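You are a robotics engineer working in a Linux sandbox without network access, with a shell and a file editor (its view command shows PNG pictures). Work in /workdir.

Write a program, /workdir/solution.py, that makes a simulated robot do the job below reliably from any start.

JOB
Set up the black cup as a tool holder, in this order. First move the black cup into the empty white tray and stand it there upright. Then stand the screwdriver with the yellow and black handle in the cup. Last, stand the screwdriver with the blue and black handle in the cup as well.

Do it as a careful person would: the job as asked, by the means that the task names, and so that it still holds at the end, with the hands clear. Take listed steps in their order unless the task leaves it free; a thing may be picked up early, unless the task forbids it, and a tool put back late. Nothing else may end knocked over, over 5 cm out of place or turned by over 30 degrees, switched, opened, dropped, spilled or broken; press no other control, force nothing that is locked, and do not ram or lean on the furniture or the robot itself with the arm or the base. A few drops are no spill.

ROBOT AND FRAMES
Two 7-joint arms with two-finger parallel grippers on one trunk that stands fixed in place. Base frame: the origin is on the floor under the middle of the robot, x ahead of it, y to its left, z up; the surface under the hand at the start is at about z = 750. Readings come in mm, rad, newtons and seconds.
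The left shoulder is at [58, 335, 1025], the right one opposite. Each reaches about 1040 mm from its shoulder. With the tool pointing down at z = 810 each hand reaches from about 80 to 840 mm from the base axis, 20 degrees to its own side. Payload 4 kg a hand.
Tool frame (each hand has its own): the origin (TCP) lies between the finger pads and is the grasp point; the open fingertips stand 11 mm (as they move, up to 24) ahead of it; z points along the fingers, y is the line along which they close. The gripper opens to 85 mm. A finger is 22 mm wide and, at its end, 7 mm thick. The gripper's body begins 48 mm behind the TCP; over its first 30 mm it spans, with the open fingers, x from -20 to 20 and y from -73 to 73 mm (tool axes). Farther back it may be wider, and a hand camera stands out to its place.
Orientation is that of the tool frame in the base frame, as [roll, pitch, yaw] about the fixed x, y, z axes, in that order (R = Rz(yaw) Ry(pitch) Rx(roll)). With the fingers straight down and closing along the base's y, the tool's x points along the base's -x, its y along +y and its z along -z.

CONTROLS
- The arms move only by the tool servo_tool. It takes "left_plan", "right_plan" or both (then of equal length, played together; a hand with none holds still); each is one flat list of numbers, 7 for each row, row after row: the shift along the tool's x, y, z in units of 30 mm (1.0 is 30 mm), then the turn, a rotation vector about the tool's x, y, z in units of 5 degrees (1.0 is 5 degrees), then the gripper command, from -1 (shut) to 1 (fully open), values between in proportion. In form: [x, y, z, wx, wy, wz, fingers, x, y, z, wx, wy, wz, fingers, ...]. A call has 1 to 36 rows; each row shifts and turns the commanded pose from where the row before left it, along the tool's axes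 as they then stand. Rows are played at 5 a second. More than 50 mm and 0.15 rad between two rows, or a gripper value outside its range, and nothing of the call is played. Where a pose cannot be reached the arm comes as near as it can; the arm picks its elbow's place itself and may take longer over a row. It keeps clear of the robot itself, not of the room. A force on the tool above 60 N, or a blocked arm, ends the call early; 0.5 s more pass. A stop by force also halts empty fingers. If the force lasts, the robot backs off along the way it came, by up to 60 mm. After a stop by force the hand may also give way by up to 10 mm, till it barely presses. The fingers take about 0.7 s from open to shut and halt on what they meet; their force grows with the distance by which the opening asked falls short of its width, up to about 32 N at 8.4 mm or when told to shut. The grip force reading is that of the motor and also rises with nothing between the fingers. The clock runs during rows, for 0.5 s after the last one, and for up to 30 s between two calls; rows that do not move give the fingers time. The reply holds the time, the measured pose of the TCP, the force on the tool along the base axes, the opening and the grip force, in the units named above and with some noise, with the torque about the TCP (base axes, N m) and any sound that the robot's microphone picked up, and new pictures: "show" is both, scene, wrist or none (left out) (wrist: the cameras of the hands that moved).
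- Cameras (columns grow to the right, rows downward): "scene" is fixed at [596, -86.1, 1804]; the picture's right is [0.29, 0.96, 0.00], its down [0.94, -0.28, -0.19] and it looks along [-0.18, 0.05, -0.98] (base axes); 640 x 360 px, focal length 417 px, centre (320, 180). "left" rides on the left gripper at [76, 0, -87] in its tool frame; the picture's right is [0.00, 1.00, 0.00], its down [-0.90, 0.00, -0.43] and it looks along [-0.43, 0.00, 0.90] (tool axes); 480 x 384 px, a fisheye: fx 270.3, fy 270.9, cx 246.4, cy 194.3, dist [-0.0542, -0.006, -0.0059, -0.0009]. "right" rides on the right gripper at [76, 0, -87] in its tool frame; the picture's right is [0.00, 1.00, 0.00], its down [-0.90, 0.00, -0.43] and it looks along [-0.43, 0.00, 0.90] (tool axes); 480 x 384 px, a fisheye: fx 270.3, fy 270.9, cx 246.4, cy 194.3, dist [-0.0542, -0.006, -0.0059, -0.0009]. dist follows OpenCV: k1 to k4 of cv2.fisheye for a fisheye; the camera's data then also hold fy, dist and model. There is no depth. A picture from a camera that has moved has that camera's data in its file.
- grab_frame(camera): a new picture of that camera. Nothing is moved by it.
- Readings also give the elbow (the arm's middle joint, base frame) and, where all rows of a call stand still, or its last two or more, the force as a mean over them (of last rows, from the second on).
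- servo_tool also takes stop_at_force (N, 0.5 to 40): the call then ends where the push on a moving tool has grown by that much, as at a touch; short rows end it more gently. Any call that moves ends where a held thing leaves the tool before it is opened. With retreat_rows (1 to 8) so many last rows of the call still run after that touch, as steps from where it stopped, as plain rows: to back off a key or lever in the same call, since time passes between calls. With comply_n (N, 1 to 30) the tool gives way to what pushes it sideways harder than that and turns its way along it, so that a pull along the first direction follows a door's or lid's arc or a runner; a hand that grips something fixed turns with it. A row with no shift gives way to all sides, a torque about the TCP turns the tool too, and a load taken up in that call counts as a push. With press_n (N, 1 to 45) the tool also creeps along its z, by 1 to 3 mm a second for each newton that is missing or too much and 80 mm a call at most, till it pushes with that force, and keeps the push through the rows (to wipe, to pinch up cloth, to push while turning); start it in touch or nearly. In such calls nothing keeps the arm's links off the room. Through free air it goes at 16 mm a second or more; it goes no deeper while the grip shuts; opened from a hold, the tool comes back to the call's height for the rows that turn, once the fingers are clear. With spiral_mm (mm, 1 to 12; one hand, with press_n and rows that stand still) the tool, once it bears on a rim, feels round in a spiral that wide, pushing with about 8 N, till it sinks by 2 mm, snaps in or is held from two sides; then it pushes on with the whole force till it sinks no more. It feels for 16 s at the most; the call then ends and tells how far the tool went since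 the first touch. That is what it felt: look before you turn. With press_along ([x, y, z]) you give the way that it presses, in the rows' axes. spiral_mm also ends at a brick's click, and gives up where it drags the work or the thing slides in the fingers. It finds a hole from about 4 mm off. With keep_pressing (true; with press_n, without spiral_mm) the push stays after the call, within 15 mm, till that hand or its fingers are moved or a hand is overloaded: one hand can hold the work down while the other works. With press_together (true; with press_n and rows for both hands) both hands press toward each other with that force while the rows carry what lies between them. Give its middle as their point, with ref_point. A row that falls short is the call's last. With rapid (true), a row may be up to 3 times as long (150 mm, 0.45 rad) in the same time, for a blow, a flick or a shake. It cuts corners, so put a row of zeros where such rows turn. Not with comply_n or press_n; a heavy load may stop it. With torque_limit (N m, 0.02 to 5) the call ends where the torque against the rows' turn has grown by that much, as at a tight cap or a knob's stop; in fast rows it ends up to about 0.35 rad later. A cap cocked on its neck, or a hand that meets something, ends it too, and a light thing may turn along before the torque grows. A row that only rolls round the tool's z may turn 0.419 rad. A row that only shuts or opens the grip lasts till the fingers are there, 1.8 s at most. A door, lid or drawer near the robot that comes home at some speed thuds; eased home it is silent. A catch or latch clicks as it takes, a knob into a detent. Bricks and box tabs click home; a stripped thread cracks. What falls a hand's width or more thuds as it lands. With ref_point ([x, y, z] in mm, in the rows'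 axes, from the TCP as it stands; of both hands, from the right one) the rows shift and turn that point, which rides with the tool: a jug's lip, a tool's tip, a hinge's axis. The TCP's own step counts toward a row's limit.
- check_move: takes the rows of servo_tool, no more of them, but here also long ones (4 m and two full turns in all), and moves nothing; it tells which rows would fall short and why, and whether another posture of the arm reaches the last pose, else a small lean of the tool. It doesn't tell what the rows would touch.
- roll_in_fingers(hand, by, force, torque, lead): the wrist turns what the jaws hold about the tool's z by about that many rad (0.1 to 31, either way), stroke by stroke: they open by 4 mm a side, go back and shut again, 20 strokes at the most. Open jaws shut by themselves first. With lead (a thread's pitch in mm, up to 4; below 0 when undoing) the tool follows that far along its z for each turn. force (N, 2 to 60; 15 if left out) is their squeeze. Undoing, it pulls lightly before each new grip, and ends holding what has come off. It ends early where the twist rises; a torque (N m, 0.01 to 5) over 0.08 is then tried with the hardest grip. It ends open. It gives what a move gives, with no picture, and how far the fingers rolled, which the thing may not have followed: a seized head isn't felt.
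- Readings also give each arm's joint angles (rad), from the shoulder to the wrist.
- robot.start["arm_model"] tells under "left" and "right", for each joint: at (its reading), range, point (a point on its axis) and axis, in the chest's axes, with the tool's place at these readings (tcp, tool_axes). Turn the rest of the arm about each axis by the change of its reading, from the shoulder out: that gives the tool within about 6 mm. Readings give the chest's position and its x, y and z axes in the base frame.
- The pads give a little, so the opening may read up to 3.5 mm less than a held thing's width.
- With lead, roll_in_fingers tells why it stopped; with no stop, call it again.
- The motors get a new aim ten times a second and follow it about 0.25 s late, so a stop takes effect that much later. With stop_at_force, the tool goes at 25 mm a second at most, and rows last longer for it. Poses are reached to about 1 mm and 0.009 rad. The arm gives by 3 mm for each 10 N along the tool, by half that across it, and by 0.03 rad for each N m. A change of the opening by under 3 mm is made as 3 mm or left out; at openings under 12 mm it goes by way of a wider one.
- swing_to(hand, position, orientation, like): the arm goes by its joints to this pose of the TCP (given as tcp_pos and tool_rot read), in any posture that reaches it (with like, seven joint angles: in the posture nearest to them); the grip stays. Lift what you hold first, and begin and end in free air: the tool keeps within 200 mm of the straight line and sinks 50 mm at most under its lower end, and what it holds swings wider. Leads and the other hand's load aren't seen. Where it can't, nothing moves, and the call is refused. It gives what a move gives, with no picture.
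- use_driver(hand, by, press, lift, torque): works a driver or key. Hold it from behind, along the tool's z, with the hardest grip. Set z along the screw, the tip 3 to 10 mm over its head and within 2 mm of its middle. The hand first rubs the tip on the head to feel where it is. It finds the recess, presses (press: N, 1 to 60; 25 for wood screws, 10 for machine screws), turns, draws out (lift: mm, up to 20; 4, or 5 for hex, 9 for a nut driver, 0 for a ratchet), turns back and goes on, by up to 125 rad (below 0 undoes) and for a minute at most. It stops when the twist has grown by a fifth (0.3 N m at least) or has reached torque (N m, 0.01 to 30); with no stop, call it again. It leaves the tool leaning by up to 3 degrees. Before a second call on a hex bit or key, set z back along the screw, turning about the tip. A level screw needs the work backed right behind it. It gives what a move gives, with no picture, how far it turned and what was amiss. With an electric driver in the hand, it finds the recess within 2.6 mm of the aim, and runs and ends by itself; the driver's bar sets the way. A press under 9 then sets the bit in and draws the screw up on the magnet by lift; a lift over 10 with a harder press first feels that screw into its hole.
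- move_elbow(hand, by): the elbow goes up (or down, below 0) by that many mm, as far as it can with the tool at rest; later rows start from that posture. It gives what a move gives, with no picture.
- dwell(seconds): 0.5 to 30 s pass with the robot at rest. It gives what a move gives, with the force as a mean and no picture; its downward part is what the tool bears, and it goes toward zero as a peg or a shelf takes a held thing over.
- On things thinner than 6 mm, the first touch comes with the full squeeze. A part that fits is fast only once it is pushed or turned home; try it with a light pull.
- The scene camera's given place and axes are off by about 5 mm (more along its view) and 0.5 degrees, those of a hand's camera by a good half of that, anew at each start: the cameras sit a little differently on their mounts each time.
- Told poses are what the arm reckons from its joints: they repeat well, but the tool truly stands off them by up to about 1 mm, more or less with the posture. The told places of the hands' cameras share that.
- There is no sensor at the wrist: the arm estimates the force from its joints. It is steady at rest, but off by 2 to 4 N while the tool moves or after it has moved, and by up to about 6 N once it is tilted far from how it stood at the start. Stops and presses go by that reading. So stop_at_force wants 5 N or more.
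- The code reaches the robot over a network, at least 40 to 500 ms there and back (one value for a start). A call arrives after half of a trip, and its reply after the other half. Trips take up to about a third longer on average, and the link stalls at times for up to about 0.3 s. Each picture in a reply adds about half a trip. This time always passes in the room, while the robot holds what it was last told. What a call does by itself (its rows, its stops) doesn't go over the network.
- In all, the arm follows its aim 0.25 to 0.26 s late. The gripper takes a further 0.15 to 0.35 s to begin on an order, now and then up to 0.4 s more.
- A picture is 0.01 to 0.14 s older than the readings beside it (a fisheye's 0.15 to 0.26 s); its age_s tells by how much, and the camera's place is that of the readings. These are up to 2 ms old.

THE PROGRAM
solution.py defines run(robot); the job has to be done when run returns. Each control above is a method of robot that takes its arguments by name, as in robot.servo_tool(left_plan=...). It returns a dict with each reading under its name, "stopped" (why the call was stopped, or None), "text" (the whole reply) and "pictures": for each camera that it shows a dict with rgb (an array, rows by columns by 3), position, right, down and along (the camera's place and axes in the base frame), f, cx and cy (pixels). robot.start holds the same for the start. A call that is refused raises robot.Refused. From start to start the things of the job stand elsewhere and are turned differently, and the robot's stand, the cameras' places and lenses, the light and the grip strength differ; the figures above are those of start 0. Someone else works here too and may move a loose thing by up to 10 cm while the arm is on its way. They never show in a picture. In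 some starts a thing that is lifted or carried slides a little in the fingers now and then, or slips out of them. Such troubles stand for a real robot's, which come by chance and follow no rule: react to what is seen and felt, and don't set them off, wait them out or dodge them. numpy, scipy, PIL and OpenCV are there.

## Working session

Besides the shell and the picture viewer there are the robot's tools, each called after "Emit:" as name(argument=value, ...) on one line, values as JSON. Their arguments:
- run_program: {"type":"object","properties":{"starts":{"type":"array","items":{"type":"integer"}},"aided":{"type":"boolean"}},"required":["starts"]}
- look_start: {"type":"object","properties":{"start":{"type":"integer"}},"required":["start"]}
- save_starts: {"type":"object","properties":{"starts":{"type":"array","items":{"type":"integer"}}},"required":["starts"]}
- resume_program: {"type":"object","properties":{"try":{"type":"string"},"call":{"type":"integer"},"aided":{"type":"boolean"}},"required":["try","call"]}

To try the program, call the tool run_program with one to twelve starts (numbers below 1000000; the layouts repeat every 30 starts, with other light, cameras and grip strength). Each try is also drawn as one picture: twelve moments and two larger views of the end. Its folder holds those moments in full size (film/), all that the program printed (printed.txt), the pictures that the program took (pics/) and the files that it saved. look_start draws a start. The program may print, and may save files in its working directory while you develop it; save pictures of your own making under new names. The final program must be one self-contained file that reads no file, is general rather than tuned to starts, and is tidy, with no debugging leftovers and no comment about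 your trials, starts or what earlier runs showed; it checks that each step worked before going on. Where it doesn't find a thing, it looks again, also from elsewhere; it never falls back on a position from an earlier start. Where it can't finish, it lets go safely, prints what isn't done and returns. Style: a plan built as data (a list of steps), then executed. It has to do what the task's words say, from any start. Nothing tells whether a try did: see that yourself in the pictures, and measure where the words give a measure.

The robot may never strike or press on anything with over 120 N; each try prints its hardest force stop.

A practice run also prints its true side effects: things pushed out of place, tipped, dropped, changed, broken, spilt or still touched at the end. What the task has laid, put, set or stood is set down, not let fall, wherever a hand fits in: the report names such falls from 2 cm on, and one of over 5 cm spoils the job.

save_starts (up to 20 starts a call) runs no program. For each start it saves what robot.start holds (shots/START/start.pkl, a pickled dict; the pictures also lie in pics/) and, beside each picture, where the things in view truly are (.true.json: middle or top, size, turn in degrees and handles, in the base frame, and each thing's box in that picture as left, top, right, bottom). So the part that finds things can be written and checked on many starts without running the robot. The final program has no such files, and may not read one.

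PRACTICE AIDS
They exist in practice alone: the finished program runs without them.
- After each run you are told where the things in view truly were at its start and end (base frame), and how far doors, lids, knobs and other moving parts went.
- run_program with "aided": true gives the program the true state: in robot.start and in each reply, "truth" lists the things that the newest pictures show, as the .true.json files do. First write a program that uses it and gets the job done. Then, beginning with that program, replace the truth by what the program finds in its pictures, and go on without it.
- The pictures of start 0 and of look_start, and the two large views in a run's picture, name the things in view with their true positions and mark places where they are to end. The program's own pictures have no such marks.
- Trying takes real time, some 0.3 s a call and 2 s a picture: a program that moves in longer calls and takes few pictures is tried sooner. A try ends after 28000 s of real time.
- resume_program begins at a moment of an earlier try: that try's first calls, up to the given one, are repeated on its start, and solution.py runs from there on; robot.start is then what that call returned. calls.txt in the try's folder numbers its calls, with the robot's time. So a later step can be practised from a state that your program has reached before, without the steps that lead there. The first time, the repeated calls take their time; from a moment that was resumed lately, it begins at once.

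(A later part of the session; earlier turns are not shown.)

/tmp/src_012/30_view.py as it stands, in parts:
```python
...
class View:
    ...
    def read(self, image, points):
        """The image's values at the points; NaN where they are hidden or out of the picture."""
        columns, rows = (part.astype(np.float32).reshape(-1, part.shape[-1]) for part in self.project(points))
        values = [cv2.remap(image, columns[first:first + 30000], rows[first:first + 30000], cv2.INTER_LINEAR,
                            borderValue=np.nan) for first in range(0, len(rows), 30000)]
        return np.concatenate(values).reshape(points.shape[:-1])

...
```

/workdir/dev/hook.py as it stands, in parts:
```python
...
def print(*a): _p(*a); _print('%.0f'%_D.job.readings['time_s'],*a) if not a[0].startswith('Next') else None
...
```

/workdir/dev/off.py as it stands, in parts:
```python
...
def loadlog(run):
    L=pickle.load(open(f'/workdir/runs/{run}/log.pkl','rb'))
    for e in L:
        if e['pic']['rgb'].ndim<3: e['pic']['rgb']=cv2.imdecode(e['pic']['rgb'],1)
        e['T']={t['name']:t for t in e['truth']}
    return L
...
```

Emit:
run_program(starts=[61,68,70,71,75,81,62,89], aided=true)

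```text
start 61: the program ran to its end; ended at 652 s after 245 calls; force stops 0; side effects: none; picture: runs/017_start61/film.png
truly, at the start (base frame, mm): cup middle [991.0, -98.0, 813.0], turned 165.0 degrees; parts tray middle [489.0, 140.0, 765.0], turned -10.0 degrees; cross screwdriver middle [622.0, 240.0, 765.0], turned -90.0 degrees; flat screwdriver middle [482.0, -211.0, 765.0], turned 60.0 degrees; tester hood middle [723.0, -265.0, 837.0], turned to -0.0 degrees (shut 0.0, open 92.0)
truly, at the end (base frame, mm): cup middle [491.0, 144.0, 817.0], turned -150.0 degrees; parts tray middle [488.0, 143.0, 765.0], turned -9.0 degrees; cross screwdriver middle [520.0, 177.0, 860.0], turned -143.0 degrees; flat screwdriver middle [448.0, 164.0, 865.0], turned 31.0 degrees
truly, parts that move: tester hood turns from 0 (shut) to 92 (open) degrees: -0 at the start, -0 to -0 on the way, -0 at the end; test button slides from 0 (shut) to 3 (open) mm: -0 at the start, -0 to -0 on the way, -0 at the end; back belt switch turns from -50 (shut) to 50 (open) degrees: 0 at the start, 0 to 0 on the way, 0 at the end; belt speed dial turns from -90 (shut) to 90 (open) degrees: 0 at the start, 0 to 0 on the way, 0 at the end; inspect button slides from 0 (shut) to 3 (open) mm: -0 at the start, -0 to -0 on the way, -0 at the end; tool drawer slides from 0 (shut) to 380 (open) mm: 0 at the start, 0 to 0 on the way, 0 at the end; read code button slides from 0 (shut) to 3 (open) mm: -0 at the start, -0 to -0 on the way, -0 at the end; calibrate button slides from 0 (shut) to 3 (open) mm: -0 at the start, -0 to -0 on the way, -0 at the end
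152 Trouble: sabotage.
221 Trouble: sabotage.
386 Trouble: sabotage.
445 Trouble: the right hand did not arrive (stopped in row 6 (right hand): the held thing left the tool; the commanded pose is now the measured one).
528 Trouble: sabotage.
652 The job is done.

start 68: the program ran to its end; ended at 547 s after 224 calls; force stops 0; side effects: none; picture: runs/017_start68/film.png
truly, at the start (base frame, mm): cup middle [918.0, -22.0, 813.0], turned -82.0 degrees; parts tray middle [503.0, 15.0, 765.0], turned 20.0 degrees; cross screwdriver middle [549.0, 267.0, 765.0], turned -116.0 degrees; flat screwdriver middle [571.0, -266.0, 765.0], turned -133.0 degrees; tester hood middle [723.0, -215.0, 837.0], turned to -0.0 degrees (shut 0.0, open 92.0); test button middle [705.0, -360.0, 794.0], slid to -0.0 (shut 0.0, open 3.0)
truly, at the end (base frame, mm): cup middle [497.0, 15.0, 817.0], turned -48.0 degrees; parts tray middle [503.0, 15.0, 765.0], turned 20.0 degrees; cross screwdriver middle [538.0, -12.0, 858.0], turned 167.0 degrees; flat screwdriver middle [458.0, 33.0, 865.0], turned -45.0 degrees
truly, parts that move: tester hood turns from 0 (shut) to 92 (open) degrees: -0 at the start, -0 to -0 on the way, -0 at the end; test button slides from 0 (shut) to 3 (open) mm: -0 at the start, -0 to -0 on the way, -0 at the end; main switch turns from 0 (shut) to 90 (open) degrees: 90 at the start, 90 to 90 on the way, 90 at the end; belt speed dial turns from -90 (shut) to 90 (open) degrees: 0 at the start, 0 to 0 on the way, 0 at the end; tool drawer slides from 0 (shut) to 380 (open) mm: 0 at the start, 0 to 0 on the way, 0 at the end; inspect button slides from 0 (shut) to 3 (open) mm: -0 at the start, -0 to -0 on the way, -0 at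 the end; read code button slides from 0 (shut) to 3 (open) mm: -0 at the start, -0 to -0 on the way, -0 at the end; calibrate button slides from 0 (shut) to 3 (open) mm: -0 at the start, -0 to -0 on the way, -0 at the end
148 Trouble: sabotage.
222 Trouble: sabotage.
367 Trouble: sabotage.
430 Trouble: sabotage.
546 The job is done.

start 70: the program ran to its end; ended at 1684 s after 479 calls; force stops 0; side effects: black cup tipped; spare tray was pushed out of place; picture: runs/017_start70/film.png
truly, at the start (base frame, mm): cup middle [991.0, 29.0, 813.0], turned 57.0 degrees; parts tray middle [600.0, 2.0, 765.0], turned -90.0 degrees; cross screwdriver middle [474.0, 311.0, 765.0], turned -93.0 degrees; flat screwdriver middle [626.0, -184.0, 765.0], turned -138.0 degrees
truly, at the end (base frame, mm): cup middle [360.0, -979.0, 60.0], turned -77.0 degrees; parts tray middle [489.0, -262.0, 784.0], turned -1.0 degrees; cross screwdriver middle [501.0, -225.0, 763.0], turned -107.0 degrees; flat screwdriver middle [584.0, -247.0, 758.0], turned 94.0 degrees
truly, parts that move: tester hood turns from 0 (shut) to 92 (open) degrees: -0 at the start, -0 to -0 on the way, -0 at the end; test button slides from 0 (shut) to 3 (open) mm: -0 at the start, -0 to -0 on the way, -0 at the end; inspect button slides from 0 (shut) to 3 (open) mm: -0 at the start, -0 to -0 on the way, -0 at the end; read code button slides from 0 (shut) to 3 (open) mm: -0 at the start, -0 to -0 on the way, -0 at the end; calibrate button slides from 0 (shut) to 3 (open) mm: -0 at the start, -0 to -0 on the way, -0 at the end; tool drawer slides from 0 (shut) to 380 (open) mm: 0 at the start, 0 to 0 on the way, 0 at the end; blue bar lamp switch turns from -35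 (shut) to 35 (open) degrees: 35 at the start, 35 to 35 on the way, 35 at the end; ring light dial turns from -100 (shut) to 100 (open) degrees: 100 at the start, 100 to 100 on the way, 100 at the end
147 Trouble: sabotage.
198 Trouble: the yellow screwdriver needs another grasp.
283 Trouble: sabotage.
443 Trouble: sabotage.
491 Trouble: the blue screwdriver has moved.
535 Trouble: the blue screwdriver has moved.
578 Trouble: the blue screwdriver has moved.
623 Trouble: the blue screwdriver is not where it was.
674 Trouble: the blue screwdriver has moved.
731 Trouble: the blue screwdriver needs another grasp.
829 Trouble: sabotage.
911 Trouble: the cup is not where it was.
1121 Trouble: the cup is not where it was.
1289 Trouble: the cup is not where it was.
1464 Trouble: the cup is not where it was.
1557 Trouble: the cup or the tray is not to be seen.
1684 Not done: stand the black cup in the white tray; stand the yellow and black screwdriver in the cup; stand the blue and black screwdriver in the cup.

start 71: the program ran to its end; ended at 660 s after 237 calls; force stops 0; side effects: none; picture: runs/017_start71/film.png
truly, at the start (base frame, mm): cup middle [904.0, -15.0, 813.0], turned 18.0 degrees; parts tray middle [598.0, -43.0, 765.0], turned -75.0 degrees; cross screwdriver middle [547.0, 262.0, 765.0], turned 103.0 degrees; flat screwdriver middle [521.0, -297.0, 765.0], turned 100.0 degrees; power board middle [712.0, 132.0, 781.0], turned -90.0 degrees; power board middle [712.0, 205.0, 781.0], turned -92.0 degrees; tester hood middle [723.0, -315.0, 837.0], turned to -0.0 degrees (shut 0.0, open 92.0); plug-in relay middle [730.0, 195.0, 771.0], turned -92.0 degrees; board tray middle [712.0, 205.0, 761.0], turned -90.0 degrees;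 power board middle [712.0, 278.0, 781.0], turned -89.0 degrees
truly, at the end (base frame, mm): cup middle [598.0, -44.0, 817.0], turned 37.0 degrees; parts tray middle [598.0, -43.0, 765.0], turned -75.0 degrees; cross screwdriver middle [638.0, -64.0, 859.0], turned 131.0 degrees; flat screwdriver middle [619.0, -4.0, 865.0], turned -135.0 degrees
truly, parts that move: tester hood turns from 0 (shut) to 92 (open) degrees: -0 at the start, -0 to -0 on the way, -0 at the end; inspect button slides from 0 (shut) to 3 (open) mm: -0 at the start, -0 to -0 on the way, -0 at the end; read code button slides from 0 (shut) to 3 (open) mm: -0 at the start, -0 to -0 on the way, -0 at the end; calibrate button slides from 0 (shut) to 3 (open) mm: -0 at the start, -0 to -0 on the way, -0 at the end; test button slides from 0 (shut) to 3 (open) mm: -0 at the start, -0 to -0 on the way, -0 at the end; tool drawer slides from 0 (shut) to 380 (open) mm: 0 at the start, 0 to 0 on the way, 0 at the end; blue bar lamp switch turns from -35 (shut) to 35 (open) degrees: 35 at the start, 35 to 35 on the way, 35 at the end; ring light dial turns from -100 (shut) to 100 (open) degrees: 100 at the start, 100 to 100 on the way, 100 at the end
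66 Trouble: the cup is not where it was.
201 Trouble: sabotage.
280 Trouble: sabotage.
443 Trouble: sabotage.
520 Trouble: sabotage.
660 The job is done.

start 75: the program ran to its end; ended at 985 s after 360 calls; force stops 0; side effects: none; picture: runs/017_start75/film.png
truly, at the start (base frame, mm): cup middle [857.0, -94.0, 813.0], turned 179.0 degrees; parts tray middle [317.0, 31.0, 765.0], turned -34.0 degrees; cross screwdriver middle [354.0, 324.0, 765.0], turned 74.0 degrees; flat screwdriver middle [340.0, -228.0, 765.0], turned 70.0 degrees; tester hood middle [573.0, -215.0, 837.0], turned to -0.0 degrees (shut 0.0, open 92.0); test button middle [555.0, -360.0, 794.0], slid to -0.0 (shut 0.0, open 3.0); power board middle [702.0, 232.0, 781.0], turned -90.0 degrees
truly, at the end (base frame, mm): cup middle [326.0, 38.0, 817.0], turned -153.0 degrees; parts tray middle [317.0, 31.0, 765.0], turned -34.0 degrees; cross screwdriver middle [389.0, 211.0, 777.0], turned 47.0 degrees; flat screwdriver middle [340.0, -228.0, 765.0], turned 70.0 degrees; back belt switch middle [498.0, -790.0, 1140.0], turned to 0.0 degrees (shut -50.0, open 50.0)
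truly, parts that move: tester hood turns from 0 (shut) to 92 (open) degrees: -0 at the start, -0 to -0 on the way, -0 at the end; test button slides from 0 (shut) to 3 (open) mm: -0 at the start, -0 to -0 on the way, -0 at the end; inspect button slides from 0 (shut) to 3 (open) mm: -0 at the start, -0 to -0 on the way, -0 at the end; read code button slides from 0 (shut) to 3 (open) mm: -0 at the start, -0 to -0 on the way, -0 at the end; back belt switch turns from -50 (shut) to 50 (open) degrees: 0 at the start, 0 to 0 on the way, 0 at the end; tool drawer slides from 0 (shut) to 380 (open) mm: 0 at the start, 0 to 0 on the way, 0 at the end; calibrate button slides from 0 (shut) to 3 (open) mm: -0 at the start, -0 to -0 on the way, -0 at the end; belt speed dial turns from -90 (shut) to 90 (open) degrees: 0 at the start, 0 to 0 on the way, 0 at the end
129 Trouble: the right hand did not arrive (stopped in row 4 (right hand): the held thing left the tool; the commanded pose is now the measured one).
190 Trouble: sabotage.
237 Trouble: the yellow screwdriver has moved.
282 Trouble: the yellow screwdriver has moved.
327 Trouble: the yellow screwdriver has moved.
372 Trouble: the yellow screwdriver has moved.
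422 Trouble: the yellow screwdriver has moved.
481 Trouble: the yellow screwdriver is not where it was.
536 Trouble: the yellow screwdriver has moved.
592 Trouble: the yellow screwdriver is not where it was.
646 Trouble: the yellow screwdriver is not where it was.
703 Trouble: the yellow screwdriver has moved.
759 Trouble: the yellow screwdriver has moved.
810 Trouble: the yellow screwdriver has moved.
860 Trouble: the yellow screwdriver is not where it was.
909 Trouble: the yellow screwdriver has moved.
960 Trouble: the yellow screwdriver has moved.
985 Not done: stand the yellow and black screwdriver in the cup; stand the blue and black screwdriver in the cup.

start 81: the program ran to its end; ended at 670 s after 265 calls; force stops 0; side effects: none; picture: runs/017_start81/film.png
truly, at the start (base frame, mm): cup middle [949.0, -42.0, 813.0], turned -110.0 degrees; parts tray middle [651.0, 37.0, 765.0], turned 95.0 degrees; cross screwdriver middle [557.0, 262.0, 765.0], turned 145.0 degrees; flat screwdriver middle [593.0, -232.0, 765.0], turned 23.0 degrees
truly, at the end (base frame, mm): cup middle [654.0, 44.0, 817.0], turned -73.0 degrees; parts tray middle [651.0, 37.0, 765.0], turned 95.0 degrees; cross screwdriver middle [691.0, 72.0, 859.0], turned -174.0 degrees; flat screwdriver middle [611.0, 66.0, 862.0], turned -4.0 degrees
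truly, parts that move: inspect button slides from 0 (shut) to 3 (open) mm: -0 at the start, -0 to -0 on the way, -0 at the end; read code button slides from 0 (shut) to 3 (open) mm: -0 at the start, -0 to -0 on the way, -0 at the end; tester hood turns from 0 (shut) to 92 (open) degrees: -0 at the start, -0 to -0 on the way, -0 at the end; test button slides from 0 (shut) to 3 (open) mm: -0 at the start, -0 to -0 on the way, -0 at the end; belt speed dial turns from -90 (shut) to 90 (open) degrees: 0 at the start, 0 to 0 on the way, 0 at the end; tool drawer slides from 0 (shut) to 380 (open) mm: 0 at the start, 0 to 0 on the way, 0 at the end; calibrate button slides from 0 (shut) to 3 (open) mm: -0 at the start, -0 to -0 on the way, -0 at the end; blue bar lamp switch turns from -35 (shut) to 35 (open) degrees: 35 at the start, 35 to 35 on the way, 35 at the end
131 Trouble: the yellow screwdriver has moved.
194 Trouble: sabotage.
248 Trouble: the yellow screwdriver needs another grasp.
324 Trouble: sabotage.
483 Trouble: sabotage.
554 Trouble: sabotage.
670 The job is done.

start 62: the program ran to its end; ended at 2816 s after 535 calls; force stops 0; side effects: screwdriver on the floor; picture: runs/017_start62/film.png
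truly, at the start (base frame, mm): cup middle [769.0, -21.0, 813.0], turned -39.0 degrees; parts tray middle [411.0, 0.0, 765.0], turned -90.0 degrees; cross screwdriver middle [429.0, 316.0, 765.0], turned 122.0 degrees; flat screwdriver middle [439.0, -196.0, 765.0], turned -40.0 degrees; power board middle [626.0, 255.0, 781.0], turned -92.0 degrees
truly, at the end (base frame, mm): cup middle [419.0, 3.0, 817.0], turned -15.0 degrees; parts tray middle [411.0, 0.0, 765.0], turned -90.0 degrees; cross screwdriver middle [180.0, 228.0, 35.0], turned -156.0 degrees; flat screwdriver middle [439.0, -196.0, 765.0], turned -40.0 degrees
truly, parts that move: inspect button slides from 0 (shut) to 3 (open) mm: -0 at the start, -0 to -0 on the way, -0 at the end; tester hood turns from 0 (shut) to 92 (open) degrees: -0 at the start, -0 to -0 on the way, -0 at the end; test button slides from 0 (shut) to 3 (open) mm: -0 at the start, -0 to -0 on the way, -0 at the end; tool drawer slides from 0 (shut) to 380 (open) mm: 0 at the start, 0 to 0 on the way, 0 at the end; read code button slides from 0 (shut) to 3 (open) mm: -0 at the start, -0 to -0 on the way, -0 at the end; calibrate button slides from 0 (shut) to 3 (open) mm: -0 at the start, -0 to -0 on the way, -0 at the end; blue bar lamp switch turns from -35 (shut) to 35 (open) degrees: 35 at the start, 35 to 35 on the way, 35 at the end; stock cupboard door turns from 0 (shut) to 110 (open) degrees: 0 at the start, 0 to 0 on the way, 0 at the end
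61 Trouble: the cup is not where it was.
184 Trouble: sabotage.
250 Trouble: sabotage.
395 Trouble: the yellow screwdriver is not to be seen.
594 Trouble: the yellow screwdriver is not to be seen.
782 Trouble: the yellow screwdriver is not to be seen.
966 Trouble: the yellow screwdriver is not to be seen.
1139 Trouble: the yellow screwdriver is not to be seen.
1311 Trouble: the yellow screwdriver is not to be seen.
1491 Trouble: the yellow screwdriver is not to be seen.
1661 Trouble: the yellow screwdriver is not to be seen.
1824 Trouble: the yellow screwdriver is not to be seen.
1984 Trouble: the yellow screwdriver is not to be seen.
2148 Trouble: the yellow screwdriver is not to be seen.
2315 Trouble: the yellow screwdriver is not to be seen.
2488 Trouble: the yellow screwdriver is not to be seen.
2659 Trouble: the yellow screwdriver is not to be seen.
2816 Not done: stand the yellow and black screwdriver in the cup; stand the blue and black screwdriver in the cup.

start 89: the program ran to its end; ended at 953 s after 318 calls; force stops 0; side effects: none; picture: runs/017_start89/film.png
truly, at the start (base frame, mm): cup middle [820.0, -89.0, 813.0], turned 22.0 degrees; parts tray middle [438.0, 35.0, 765.0], turned -22.0 degrees; cross screwdriver middle [500.0, 469.0, 765.0], turned -160.0 degrees; flat screwdriver middle [543.0, -283.0, 765.0], turned 127.0 degrees; tester hood middle [673.0, -215.0, 837.0], turned to -0.0 degrees (shut 0.0, open 92.0)
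truly, at the end (base frame, mm): cup middle [440.0, 35.0, 817.0], turned 37.0 degrees; parts tray middle [438.0, 35.0, 765.0], turned -22.0 degrees; cross screwdriver middle [430.0, -6.0, 859.0], turned 68.0 degrees; flat screwdriver middle [482.0, 41.0, 865.0], turned 172.0 degrees; tester hood middle [673.0, -215.0, 837.0], turned to -0.0 degrees (shut 0.0, open 92.0)
truly, parts that move: tester hood turns from 0 (shut) to 92 (open) degrees: -0 at the start, -0 to -0 on the way, -0 at the end; test button slides from 0 (shut) to 3 (open) mm: -0 at the start, -0 to -0 on the way, -0 at the end; tool drawer slides from 0 (shut) to 380 (open) mm: 0 at the start, 0 to 0 on the way, 0 at the end; inspect button slides from 0 (shut) to 3 (open) mm: -0 at the start, -0 to -0 on the way, -0 at the end; read code button slides from 0 (shut) to 3 (open) mm: -0 at the start, -0 to -0 on the way, -0 at the end; calibrate button slides from 0 (shut) to 3 (open) mm: -0 at the start, -0 to -0 on the way, -0 at the end; blue bar lamp switch turns from -35 (shut) to 35 (open) degrees: 35 at the start, 35 to 35 on the way, 35 at the end; ring light dial turns from -100 (shut) to 100 (open) degrees: 100 at the start, 100 to 100 on the way, 100 at the end
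160 Trouble: sabotage.
229 Trouble: sabotage.
378 Trouble: the blue screwdriver needs another grasp.
463 Trouble: sabotage.
513 Trouble: the blue screwdriver is not where it was.
565 Trouble: the blue screwdriver has moved.
626 Trouble: the blue screwdriver has moved.
680 Trouble: the blue screwdriver is not where it was.
734 Trouble: the blue screwdriver needs another grasp.
841 Trouble: sabotage.
952 Trouble: the left arm has no clear way.
952 Trouble: the left arm has no clear way.
952 Trouble: the left arm has no clear way.
952 Trouble: the left arm has no clear way.
952 Trouble: the left arm has no clear way.
952 Trouble: the left arm has no clear way.
952 Not done: stand the blue and black screwdriver in the cup.
```

```bash
cd /workdir && awk '$1>440 && $1<1125' runs/017_start70/log.txt | grep -v "find_standing\|find_tray\|find_lying yellow" | sed 's/ \+/ /g' | cut -c1-170 | head -110
```

```text
 443.1 Trouble: sabotage.
 454.5 find_cup [606.4 5.4 750. ] err [4.4 2.4] v0.78 [pic 53, 0.9s]
 472.7 find_cup [602.6 6.8 750. ] err [0.6 3.8] v0.83 [pic 54, 3.7s]
 472.7 find_lying blue [731.9 -81.6 766.8] v0.79 err [ 10.9 -5.2 -25.2] 7° [pic 54, 6.9s]
 472.7 Next: stand the blue and black screwdriver in the cup.
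 472.7 choose_grasp right s122 g26 b-15 w-1 r0 c7.7 [pic 54, 1.0s]
 490.9 find_lying blue [ 834.4 -204.2 766.8] v0.46 err [ 113.4 -127.7 -25.2] 138° [pic 55, 0.5s]
 490.9 Trouble: the blue screwdriver has moved.
 502.7 find_cup [606.6 5.8 750. ] err [4.6 2.8] v0.77 [pic 58, 2.1s]
 521.1 find_cup [602.3 4.2 750. ] err [0.3 1.2] v0.83 [pic 59, 2.8s]
 521.1 find_lying blue [731.4 -81.9 766.8] v0.79 err [ 10.4 -5.5 -25.2] 7° [pic 59, 9.6s]
 521.1 Next: stand the blue and black screwdriver in the cup.
 521.1 choose_grasp right s122 g26 b-15 w1 r0 c7.9 [pic 59, 1.2s]
 535.4 find_lying blue [ 660.6 -138.8 766.8] v0.63 err [-60.4 -62.4 -25.2] 156° [pic 60, 0.2s]
 535.4 Trouble: the blue screwdriver has moved.
 543.5 find_cup [606. 5.4 750. ] err [4. 2.4] v0.77 [pic 63, 1.7s]
 562.1 find_cup [602.4 4.9 750. ] err [0.4 1.9] v0.83 [pic 64, 4.2s]
 562.1 find_lying blue [731.7 -80.7 766.8] v0.79 err [ 10.7 -4.3 -25.2] 7° [pic 64, 11.2s]
 562.1 Next: stand the blue and black screwdriver in the cup.
 562.1 choose_grasp right s122 g26 b0 w1 r0 c8.0 [pic 64, 1.7s]
 578.2 find_lying blue [ 657.9 -140.1 766.8] v0.51 err [-63.2 -63.7 -25.2] 156° [pic 65, 0.3s]
 578.2 Trouble: the blue screwdriver has moved.
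 585.6 find_cup [605.9 5.3 750. ] err [3.9 2.3] v0.78 [pic 68, 1.8s]
 604.0 find_cup [602.1 6.5 750. ] err [0.1 3.5] v0.83 [pic 69, 2.5s]
 604.0 find_lying blue [731.5 -81. 766.8] v0.79 err [ 10.5 -4.6 -25.2] 7° [pic 69, 7.4s]
 604.0 Next: stand the blue and black screwdriver in the cup.
 604.0 choose_grasp right s150 g26 b0 w-1 r0 c8.1 [pic 69, 1.2s]
 622.6 find_lying blue None [pic 70, 0.6s]
 622.6 Trouble: the blue screwdriver is not where it was.
 634.0 find_cup [607.1 5.7 750. ] err [5.1 2.7] v0.78 [pic 73, 1.7s]
 653.0 find_cup [603. 6.1 750. ] err [1. 3.1] v0.83 [pic 74, 4.4s]
 653.0 find_lying blue [730.8 -80.4 766.8] v0.79 err [ 9.8 -4. -25.2] 7° [pic 74, 8.6s]
 653.0 Next: stand the blue and black screwdriver in the cup.
 653.0 choose_grasp right s150 g26 b-15 w-1 r0 c8.2 [pic 74, 1.3s]
 673.7 find_lying blue [ 735.2 -199. 766.8] v0.47 err [ 14.2 -122.6 -25.2] 82° [pic 75, 0.2s]
 673.7 Trouble: the blue screwdriver has moved.
 685.7 find_cup [606.4 5.7 750. ] err [4.4 2.7] v0.79 [pic 78, 1.6s]
 704.2 find_cup [607. 5.6 750. ] err [5. 2.6] v0.84 [pic 79, 3.8s]
 704.2 find_lying blue [731.9 -80.8 766.8] v0.79 err [ 10.9 -4.3 -25.2] 7° [pic 79, 7.9s]
 704.2 Next: stand the blue and black screwdriver in the cup.
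 704.2 choose_grasp right s122 g26 b0 w-1 r12 c8.2 [pic 79, 1.0s]
 723.0 find_lying blue [723.4 -82.4 766.8] v0.64 err [ 2.3 -5.9 -25.2] 7° [pic 80, 0.2s]
 724.5 find_lying blue [724.2 -82.5 766.8] v0.60 err [ 3.2 -6. -25.2] 7° [pic 81, 0.2s]
 724.5 #269 servo_tool right [ 638.3 -168.1 780. ] gap 25.8 F [-0.5, 1.8, -0.5] 
 731.3 Trouble: the blue screwdriver needs another grasp.
 744.4 #276 servo_tool right [ 590.2 -230. 779.9] gap 6.1 F [0.8, -0.1, -0.5] stopped in row 28 (right hand): the force on the tool changed by as mu 
 750.5 let_go right [ 590.2 -230. 779.9] blue
 750.5 TRUTH flat screwdriver [593.0, -250.0, 765.0] yaw 89.0 tilt 65
 761.5 find_cup [607. 5.6 750. ] err [5. 2.6] v0.79 [pic 84, 1.2s]
 780.2 find_cup [602.4 5.3 750. ] err [0.4 2.3] v0.84 [pic 85, 3.2s]
 780.2 find_lying blue [ 597.5 -354. 766.8] v0.86 err [ 8.1 2.9 -1.7] 5° [pic 85, 6.1s]
 780.2 Next: stand the blue and black screwdriver in the cup.
 780.2 choose_grasp right s42 g56 b30 w1 r0 c2.0 [pic 85, 8.1s]
 809.2 find_lying blue [ 594.6 -358.4 766.8] v0.83 err [ 5.2 -1.5 -1.7] 4° [pic 86, 0.3s]
 810.7 find_lying blue [ 594.7 -357.8 766.8] v0.83 err [ 5.3 -0.9 -1.7] 4° [pic 87, 0.2s]
 810.7 #297 servo_tool right [ 593.6 -322.4 778.3] gap 56.2 F [-0.1, -0.9, 1.5] 
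 817.7 find_slide assumed (-37 -0 -6 30°) slide -1 true (-36 -3 -8 30°) [pic 88, 0.1s]
 826.0 SABOTAGE blue [ 603.5 -198.4 964.3]
 826.0 TRUTH flat screwdriver [618.0, -93.0, 758.0] yaw 7.0 tilt 157
 826.0 #302 servo_tool right [ 603.5 -198.5 964.4] gap 60.0 F [-0.4, -1.0, 0.3] ['heard: thud']
 829.4 Trouble: sabotage.
 842.7 find_cup [605.7 5.4 750. ] err [3.7 2.4] v0.78 [pic 91, 1.8s]
 861.2 find_cup [603. 4.9 750. ] err [1. 1.9] v0.83 [pic 92, 1.8s]
 861.2 find_lying blue [ 514.2 -106. 766.8] v0.86 err [ 1.7 -0.5 -3.7] 5° [pic 92, 4.1s]
 861.2 Next: stand the blue and black screwdriver in the cup.
 861.2 choose_grasp right s58 g56 b38 w1 r0 c5.7 [pic 92, 9.3s]
 885.5 find_lying blue [ 513.1 -104.8 766.8] v0.83 err [ 0.6 0.7 -3.7] 5° [pic 93, 0.2s]
 886.9 find_lying blue [ 512.4 -104. 766.8] v0.83 err [-0. 1.5 -3.7] 5° [pic 94, 0.3s]
 886.9 #323 servo_tool right [559.2 -99.8 778.6] gap 56.2 F [-0.8, 4.0, -0.8] 
 890.0 TRUTH cup [599.0, -1.0, 817.0] yaw 8.0 tilt 0
 890.0 TRUTH parts tray [597.0, -2.0, 765.0] yaw -86.0 tilt 0
 896.0 TRUTH cup [606.0, 0.0, 911.0] yaw 8.0 tilt 9
 896.0 TRUTH parts tray [595.0, -3.0, 861.0] yaw -86.0 tilt 9
 896.0 TRUTH cross screwdriver [654.0, 15.0, 946.0] yaw -160.0 tilt 86
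 898.2 find_slide assumed (-46 0 -17 38°) slide 1 true (-44 4 -18 43°) [pic 95, 0.0s]
 898.2 TRUTH cup [536.0, -86.0, 1110.0] yaw 7.0 tilt 9
 898.2 TRUTH parts tray [523.0, -78.0, 1060.0] yaw -87.0 tilt 9
 898.2 TRUTH cross screwdriver [547.0, -97.0, 1133.0] yaw 101.0 tilt 68
 905.0 TRUTH cup [218.0, -474.0, 128.0] yaw 147.0 tilt 100
 905.0 TRUTH parts tray [638.0, 7.0, 1121.0] yaw -157.0 tilt 66
 905.0 TRUTH cross screwdriver [498.0, -225.0, 763.0] yaw -111.0 tilt 79
 905.0 #328 swing_to right [ 539.3 -30.5 1138.1] gap 35.0 F [-0.5, -0.1, -1.8] ['heard: thud']
 908.5 TRUTH cup [363.0, -982.0, 60.0] yaw -85.0 tilt 83
 908.5 TRUTH parts tray [691.0, 18.0, 1032.0] yaw 180.0 tilt 99
 908.5 #329 swing_to right [ 596. -6. 1074.3] gap 35.0 F [-0.3, -1.4, -1.7] ['heard: thud']
 910.6 find_slide assumed (-46 0 -17 38°) slide -2 true (-44 2 -18 45°) [pic 96, 0.1s]
 910.6 TRUTH cup [360.0, -979.0, 60.0] yaw -77.0 tilt 83
 910.6 find_cup None v0.00 [pic 98, 0.3s]
 910.6 Trouble: the cup is not where it was.
 912.6 TRUTH parts tray [690.0, 17.0, 1090.0] yaw 180.0 tilt 98
 914.2 TRUTH parts tray [583.0, -107.0, 1074.0] yaw -111.0 tilt 63
 922.1 TRUTH parts tray [490.0, -260.0, 825.0] yaw -1.0 tilt 12
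 929.0 TRUTH parts tray [489.0, -262.0, 784.0] yaw 0.0 tilt 10
 929.0 #337 servo_tool right [ 583.7 -303.9 794.9] gap 35.0 F [0.4, -3.1, 2.0] stopped in row 22 (right hand): the force on the tool changed by as mu 
 934.1 let_go right [ 583.7 -303.9 794.9] blue
 934.1 TRUTH flat screwdriver [584.0, -247.0, 758.0] yaw 94.0 tilt 157
 953.2 find_cup [286.2 35.3 750. ] err [ -73.8 1014.3] v0.25 [pic 101, 1.0s]
 971.0 find_cup [286.2 35.3 750. ] err [ -73.8 1014.3] v0.23 [pic 102, 1.8s]
 986.7 find_cup [286.2 35.3 750. ] err [ -73.8 1014.3] v0.20 [pic 103, 2.1s]
 986.7 find_lying blue [ 596.1 -353.8 766.8] v0.60 err [ 3.1 -0.9 -3.7] 5° [pic 103, 7.6s]
1014.1 find_cup [286.2 35.3 750. ] err [ -73.8 1014.3] v0.19 [pic 104, 2.6s]
1014.1 find_lying blue [ 592.8 -352.7 766.8] v0.64 err [-0.2 0.2 -3.7] 6° [pic 104, 9.8s]
1046.2 find_cup [286.2 35.3 750. ] err [ -73.8 1014.3] v0.19 [pic 105, 6.2s]
1046.2 find_lying blue [ 592.8 -352.7 766.8] v0.63 err [-0.2 0.2 -3.7] 6° [pic 105, 9.7s]
1084.7 find_cup [286.2 35.3 750. ] err [ -73.8 1014.3] v0.19 [pic 106, 4.6s]
1084.7 find_lying blue [ 592.8 -352.7 766.8] v0.62 err [-0.2 0.2 -3.7] 6° [pic 106, 7.9s]
1084.7 Next: stand the black cup in the white tray.
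1084.7 choose_cup_grasp right [315. 0.] c0.2 [pic 106, 2.3s]
1120.7 find_cup None v0.00 [pic 107, 0.1s]
1120.7 Trouble: the cup is not where it was.
```

View /workdir/runs/017_start70/film.png

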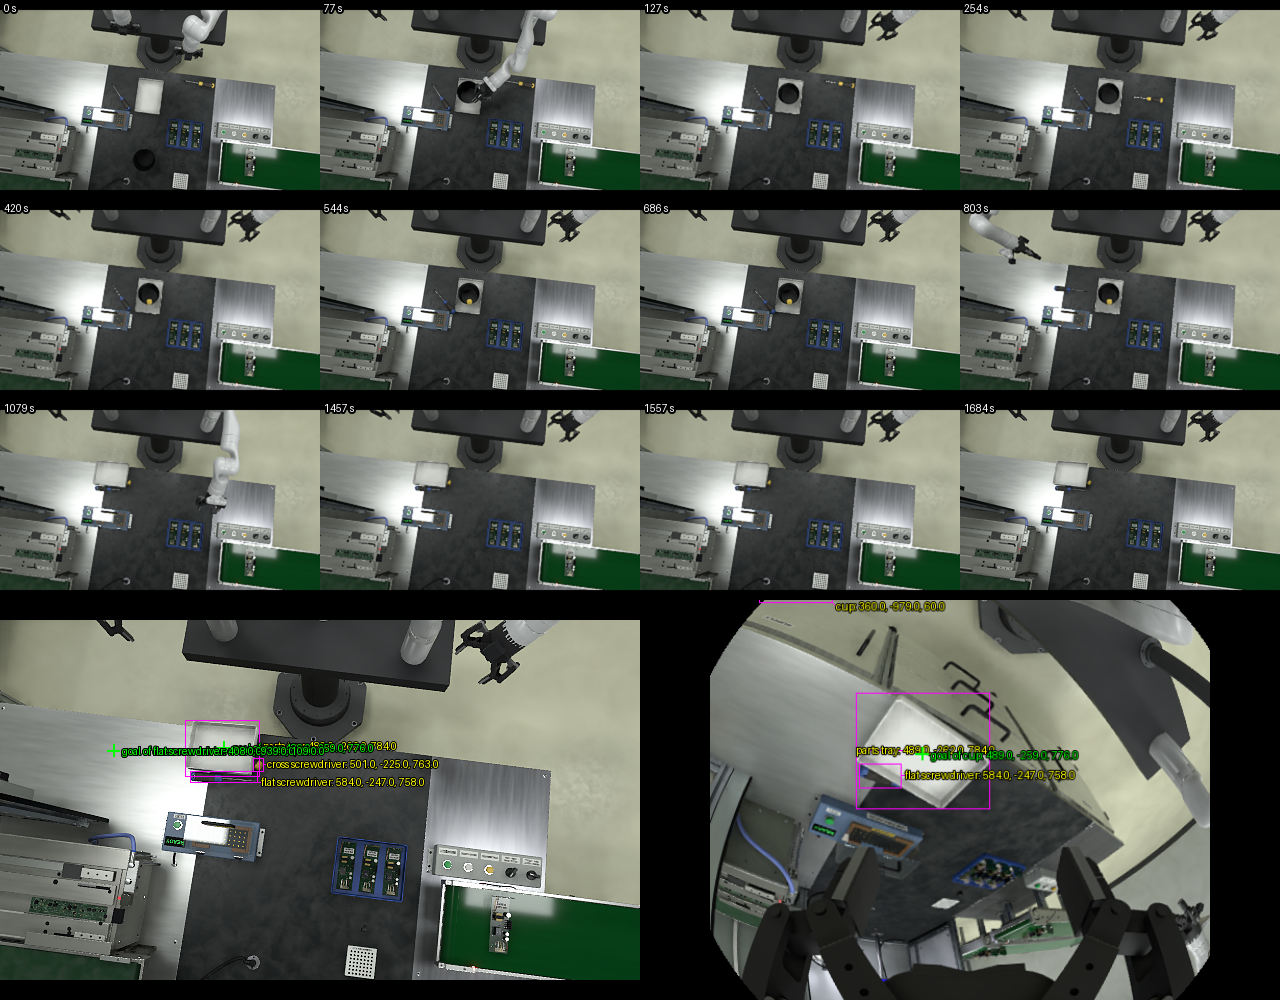

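```bash
cd /workdir && for r in 75 62 89 61 68 71 81 70; do echo == $r; grep -E "SABOT|TRUTH (cross|flat)|held thing" runs/017_start$r/log.txt | grep -v Trouble | sed 's/ \+/ /g;s/screwdriver//' | cut -c1-80 | tail -n +3 | head -16; done; tail -22 runs/017_start89/log.txt | head -18| sed 's/ \+/ /g' | cut -c1-150
```

```text
== 75
 128.2 #55 servo_tool right [335.6 255.4 831.1] gap 0.0 F [0.2, 1.6, 1.2] stoppe
 179.1 TRUTH cross  [358.0, 322.0, 765.0] yaw 76.0 tilt 21
 186.2 SABOTAGE yellow [361.9 167.7 920.1]
 186.2 TRUTH cross  [389.0, 211.0, 777.0] yaw 47.0 tilt 12
== 62
 180.9 SABOTAGE yellow [450.8 175.8 974.2]
 180.9 TRUTH cross  [452.0, 262.0, 765.0] yaw 97.0 tilt 22
 245.6 SABOTAGE yellow [423.6 169.4 911.2]
 245.6 TRUTH cross  [165.0, 175.0, 55.0] yaw -162.0 tilt 139
 247.9 TRUTH cross  [154.0, 203.0, 44.0] yaw -150.0 tilt 101
 751.0 TRUTH cross  [156.0, 206.0, 42.0] yaw -151.0 tilt 101
1029.5 TRUTH cross  [159.0, 209.0, 41.0] yaw -152.0 tilt 101
1305.2 TRUTH cross  [163.0, 212.0, 40.0] yaw -153.0 tilt 101
1553.5 TRUTH cross  [166.0, 215.0, 39.0] yaw -153.0 tilt 101
1788.2 TRUTH cross  [169.0, 218.0, 38.0] yaw -154.0 tilt 101
2040.3 TRUTH cross  [173.0, 220.0, 37.0] yaw -154.0 tilt 101
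2252.9 TRUTH cross  [176.0, 223.0, 36.0] yaw -155.0 tilt 101
2456.2 TRUTH cross  [179.0, 226.0, 35.0] yaw -155.0 tilt 101
== 89
 156.2 SABOTAGE yellow [543.5 382.5 937.2]
 156.2 TRUTH cross  [464.0, 394.0, 765.0] yaw 177.0 tilt 64
 224.9 SABOTAGE yellow [512.8 308.7 905.9]
 224.9 TRUTH cross  [448.0, 329.0, 765.0] yaw 164.0 tilt 22
 316.4 TRUTH cross  [430.0, -6.0, 859.0] yaw 68.0 tilt 76
 391.6 TRUTH flat  [482.0, -285.0, 765.0] yaw 90.0 tilt 0
 459.0 SABOTAGE blue [ 502.7 -284.7 937.3]
 459.0 TRUTH flat  [447.0, -103.0, 766.0] yaw -6.0 tilt 35
 751.1 TRUTH flat  [465.0, -255.0, 766.0] yaw 62.0 tilt 43
 837.4 SABOTAGE blue [ 431.7 -256.8 917.6]
 837.4 TRUTH flat  [394.0, -189.0, 765.0] yaw 62.0 tilt 22
 948.1 TRUTH flat  [482.0, 41.0, 865.0] yaw 172.0 tilt 80
== 61
 148.2 SABOTAGE yellow [609.9 280.6 948.1]
 148.2 TRUTH cross  [597.0, 200.0, 761.0] yaw -95.0 tilt 131
 217.1 SABOTAGE yellow [592.4 253.5 944.9]
 217.1 TRUTH cross  [647.0, 152.0, 765.0] yaw -57.0 tilt 22
 314.6 TRUTH cross  [521.0, 176.0, 860.0] yaw -146.0 tilt 79
 381.9 SABOTAGE blue [ 520.7 -182.2 981.5]
 381.9 TRUTH flat  [602.0, 30.0, 765.0] yaw 107.0 tilt 0
 443.4 #168 servo_tool right [621.6 -40.1 856. ] gap 1.1 F [1.6, 0.2, -0.4] stop
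 446.4 TRUTH flat  [608.0, 33.0, 765.0] yaw 99.0 tilt 22
 524.4 SABOTAGE blue [497.1 43.6 969.7]
 524.4 TRUTH flat  [656.0, -50.0, 758.0] yaw 90.0 tilt 167
 526.2 TRUTH flat  [660.0, -50.0, 757.0] yaw 90.0 tilt 161
 622.9 TRUTH flat  [448.0, 164.0, 865.0] yaw 31.0 tilt 85
== 68
 144.3 SABOTAGE yellow [577.9 310.1 899. ]
 144.3 TRUTH cross  [534.0, 243.0, 765.0] yaw -122.0 tilt 22
 218.8 SABOTAGE yellow [554.6 220.9 983.9]
 218.8 TRUTH cross  [526.0, 189.0, 758.0] yaw -149.0 tilt 157
 303.1 TRUTH cross  [538.0, -12.0, 858.0] yaw 167.0 tilt 97
 363.5 SABOTAGE blue [ 573.6 -173.2 922.2]
 363.5 TRUTH flat  [499.0, -287.0, 765.0] yaw -37.0 tilt 0
 426.6 SABOTAGE blue [ 452.4 -204.1 929.5]
 426.6 TRUTH flat  [526.0, -379.0, 765.0] yaw 38.0 tilt 22
 518.0 TRUTH flat  [458.0, 33.0, 865.0] yaw -45.0 tilt 81
== 71
 197.5 SABOTAGE yellow [555.4 121.6 919.4]
 197.5 TRUTH cross  [542.0, 193.0, 765.0] yaw 108.0 tilt 0
 275.8 SABOTAGE yellow [540.6 102.4 918.3]
 275.8 TRUTH cross  [532.0, 192.0, 762.0] yaw 123.0 tilt 101
 372.3 TRUTH cross  [638.0, -64.0, 859.0] yaw 130.0 tilt 88
 438.7 SABOTAGE blue [ 579.1 -255.3 970.5]
 438.7 TRUTH flat  [470.0, -273.0, 765.0] yaw 63.0 tilt 1
 515.7 SABOTAGE blue [ 519.6 -280.3 962. ]
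 515.7 TRUTH flat  [565.0, -264.0, 765.0] yaw 24.0 tilt 22
 621.4 TRUTH flat  [619.0, -4.0, 865.0] yaw -135.0 tilt 86
== 81
 125.0 TRUTH cross  [583.0, 267.0, 765.0] yaw 144.0 tilt 1
 129.0 TRUTH cross  [617.0, 274.0, 765.0] yaw 142.0 tilt 20
 190.4 SABOTAGE yellow [752.1 140.2 965.6]
 190.4 TRUTH cross  [761.0, 182.0, 758.0] yaw 130.0 tilt 173
 266.2 TRUTH cross  [558.0, 259.0, 758.0] yaw -121.0 tilt 173
 320.7 SABOTAGE yellow [659.9 278.8 960.4]
 320.7 TRUTH cross  [577.0, 236.0, 762.0] yaw -133.0 tilt 101
 406.3 TRUTH cross  [690.0, 72.0, 859.0] yaw -174.0 tilt 88
 479.1 SABOTAGE blue [ 506.3 -327.4 938.2]
 479.1 TRUTH flat  [579.0, -341.0, 762.0] yaw 32.0 tilt 101
 550.2 SABOTAGE blue [ 540. -433.9 950.1]
 550.2 TRUTH flat  [592.0, -351.0, 762.0] yaw -12.0 tilt 101
 644.5 TRUTH flat  [612.0, 68.0, 862.0] yaw -10.0 tilt 99
== 70
 143.1 SABOTAGE yellow [583.6 304.2 967.5]
 143.1 TRUTH cross  [567.0, 125.0, 763.0] yaw 163.0 tilt 79
 214.1 TRUTH cross  [588.0, 247.0, 763.0] yaw -86.0 tilt 79
 279.4 SABOTAGE yellow [562.3 208. 940.4]
 279.4 TRUTH cross  [532.0, 167.0, 763.0] yaw -121.0 tilt 79
 374.2 TRUTH cross  [645.0, 14.0, 859.0] yaw -158.0 tilt 87
 439.5 SABOTAGE blue [ 664.1 -160.7 987.5]
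 439.5 TRUTH flat  [648.0, -153.0, 776.0] yaw -133.0 tilt 55
 750.5 TRUTH flat  [593.0, -250.0, 765.0] yaw 89.0 tilt 65
 826.0 SABOTAGE blue [ 603.5 -198.4 964.3]
 826.0 TRUTH flat  [618.0, -93.0, 758.0] yaw 7.0 tilt 157
 896.0 TRUTH cross  [654.0, 15.0, 946.0] yaw -160.0 tilt 86
 898.2 TRUTH cross  [547.0, -97.0, 1133.0] yaw 101.0 tilt 68
 905.0 TRUTH cross  [498.0, -225.0, 763.0] yaw -111.0 tilt 79
 934.1 TRUTH flat  [584.0, -247.0, 758.0] yaw 94.0 tilt 157
 876.9 find_standing blue None [pic 89, 0.1s]
 876.9 find_lying blue [ 346.2 -286.9 766.8] v0.87 err [ 2.2 -3.3 1.8] 2° [pic 89, 4.2s]
 876.9 Next: stand the blue and black screwdriver in the cup.
 876.9 choose_grasp right s42 g56 b20 w1 r12 c3.5 [pic 89, 12.6s]
 907.3 find_lying blue [ 343.5 -283.1 766.8] v0.83 err [-0.5 0.5 1.8] 2° [pic 90, 0.2s]
 909.3 find_lying blue [ 343.7 -283.2 766.8] v0.83 err [-0.4 0.4 1.8] 2° [pic 91, 0.3s]
 909.3 #301 servo_tool right [ 364. -253.7 785.2] gap 56.1 F [-0.1, -0.6, 0.3] 
 917.1 find_slide assumed (-40 0 7 20°) slide 1 true (-40 -1 11 17°) [pic 92, 0.1s]
 930.3 find_slide assumed (-40 0 7 20°) slide 1 true (-38 -0 8 18°) [pic 93, 0.1s]
 930.3 find_cup [438.2 34.3 754. ] err [-1.8 -0.7] v0.78 [pic 95, 0.2s]
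 933.2 #312 servo_tool right [ 433.7 49.8 1021.8] gap 31.9 F [1.1, 2.7, 2.4] 
 936.9 find_cup [438.4 33.8 754. ] err [-1.6 -1.2] v0.80 [pic 97, 0.1s]
 936.9 #315 servo_tool right [457.2 49.8 940.2] gap 31.9 F [-0.1, 2.7, 3.3] stopped in row 33 (right hand): the force on the tool changed by as mu 
 948.1 let_go right [478.7 48.7 940.5] blue
 948.1 TRUTH flat screwdriver [482.0, 41.0, 865.0] yaw 172.0 tilt 80
 952.4 Trouble: the left arm has no clear way.
 952.4 Trouble: the left arm has no clear way.
 952.4 Trouble: the left arm has no clear way.
```

```bash
cd /workdir && cat > /tmp/g1.py <<'E'
exec(open('/workdir/dev/off.py').read())
import re,os,collections
G=collections.defaultdict(list); near=[]
for d in sorted(glob.glob('runs/01[3-7]_*')):
    run=os.path.basename(d); L=loadlog(run); txt=open(d+'/log.txt').read().split('\n'); st=None; col=None
    for l in txt:
        m=re.search(r'choose_grasp \w+ s(\d+)',l)
        if m: st=int(m.group(1))
        m=re.search(r'find_slide.*\[pic (\d+)',l)
        if m and st:
            e=L[int(m.group(1))]; G[st].append(e['rd'][e['cam']+'_finger_gap']); st=None
        m=re.search(r'find_lying (\w+) .*\[pic (\d+)',l)
        if m and L[int(m.group(2))]['tag']=='screwdriver_stayed':
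            e=L[int(m.group(2))]; near.append((run,int(m.group(2)),m.group(1),e))
for k,v in G.items(): print(k,len(v),np.percentile(v,[0,2,10,50,90,98,100]))
for n in near: n[3]['pic']['rgb']=cv2.imencode('.png',n[3]['pic']['rgb'])[1]
pickle.dump(near,open('/tmp/near.pkl','wb')); print(len(near))
E
OMP_NUM_THREADS=1 python3 /tmp/g1.py; grep -h "find_cup \[" runs/01[3-6]*/log.txt | sed 's/.* v\([0-9.]*\) .*/\1/' | sort -n | head -12 | tr '\n' ' '
```

```text
42 114 [29.9 30.4 32.  33.6 34.3 34.8 35.3]
58 7 [32.3 32.4 33.  33.6 34.4 35.1 35.3]
344
0.53 0.54 0.54 0.56 0.58 0.59 0.60 0.60 0.60 0.62 0.62 0.62 
```

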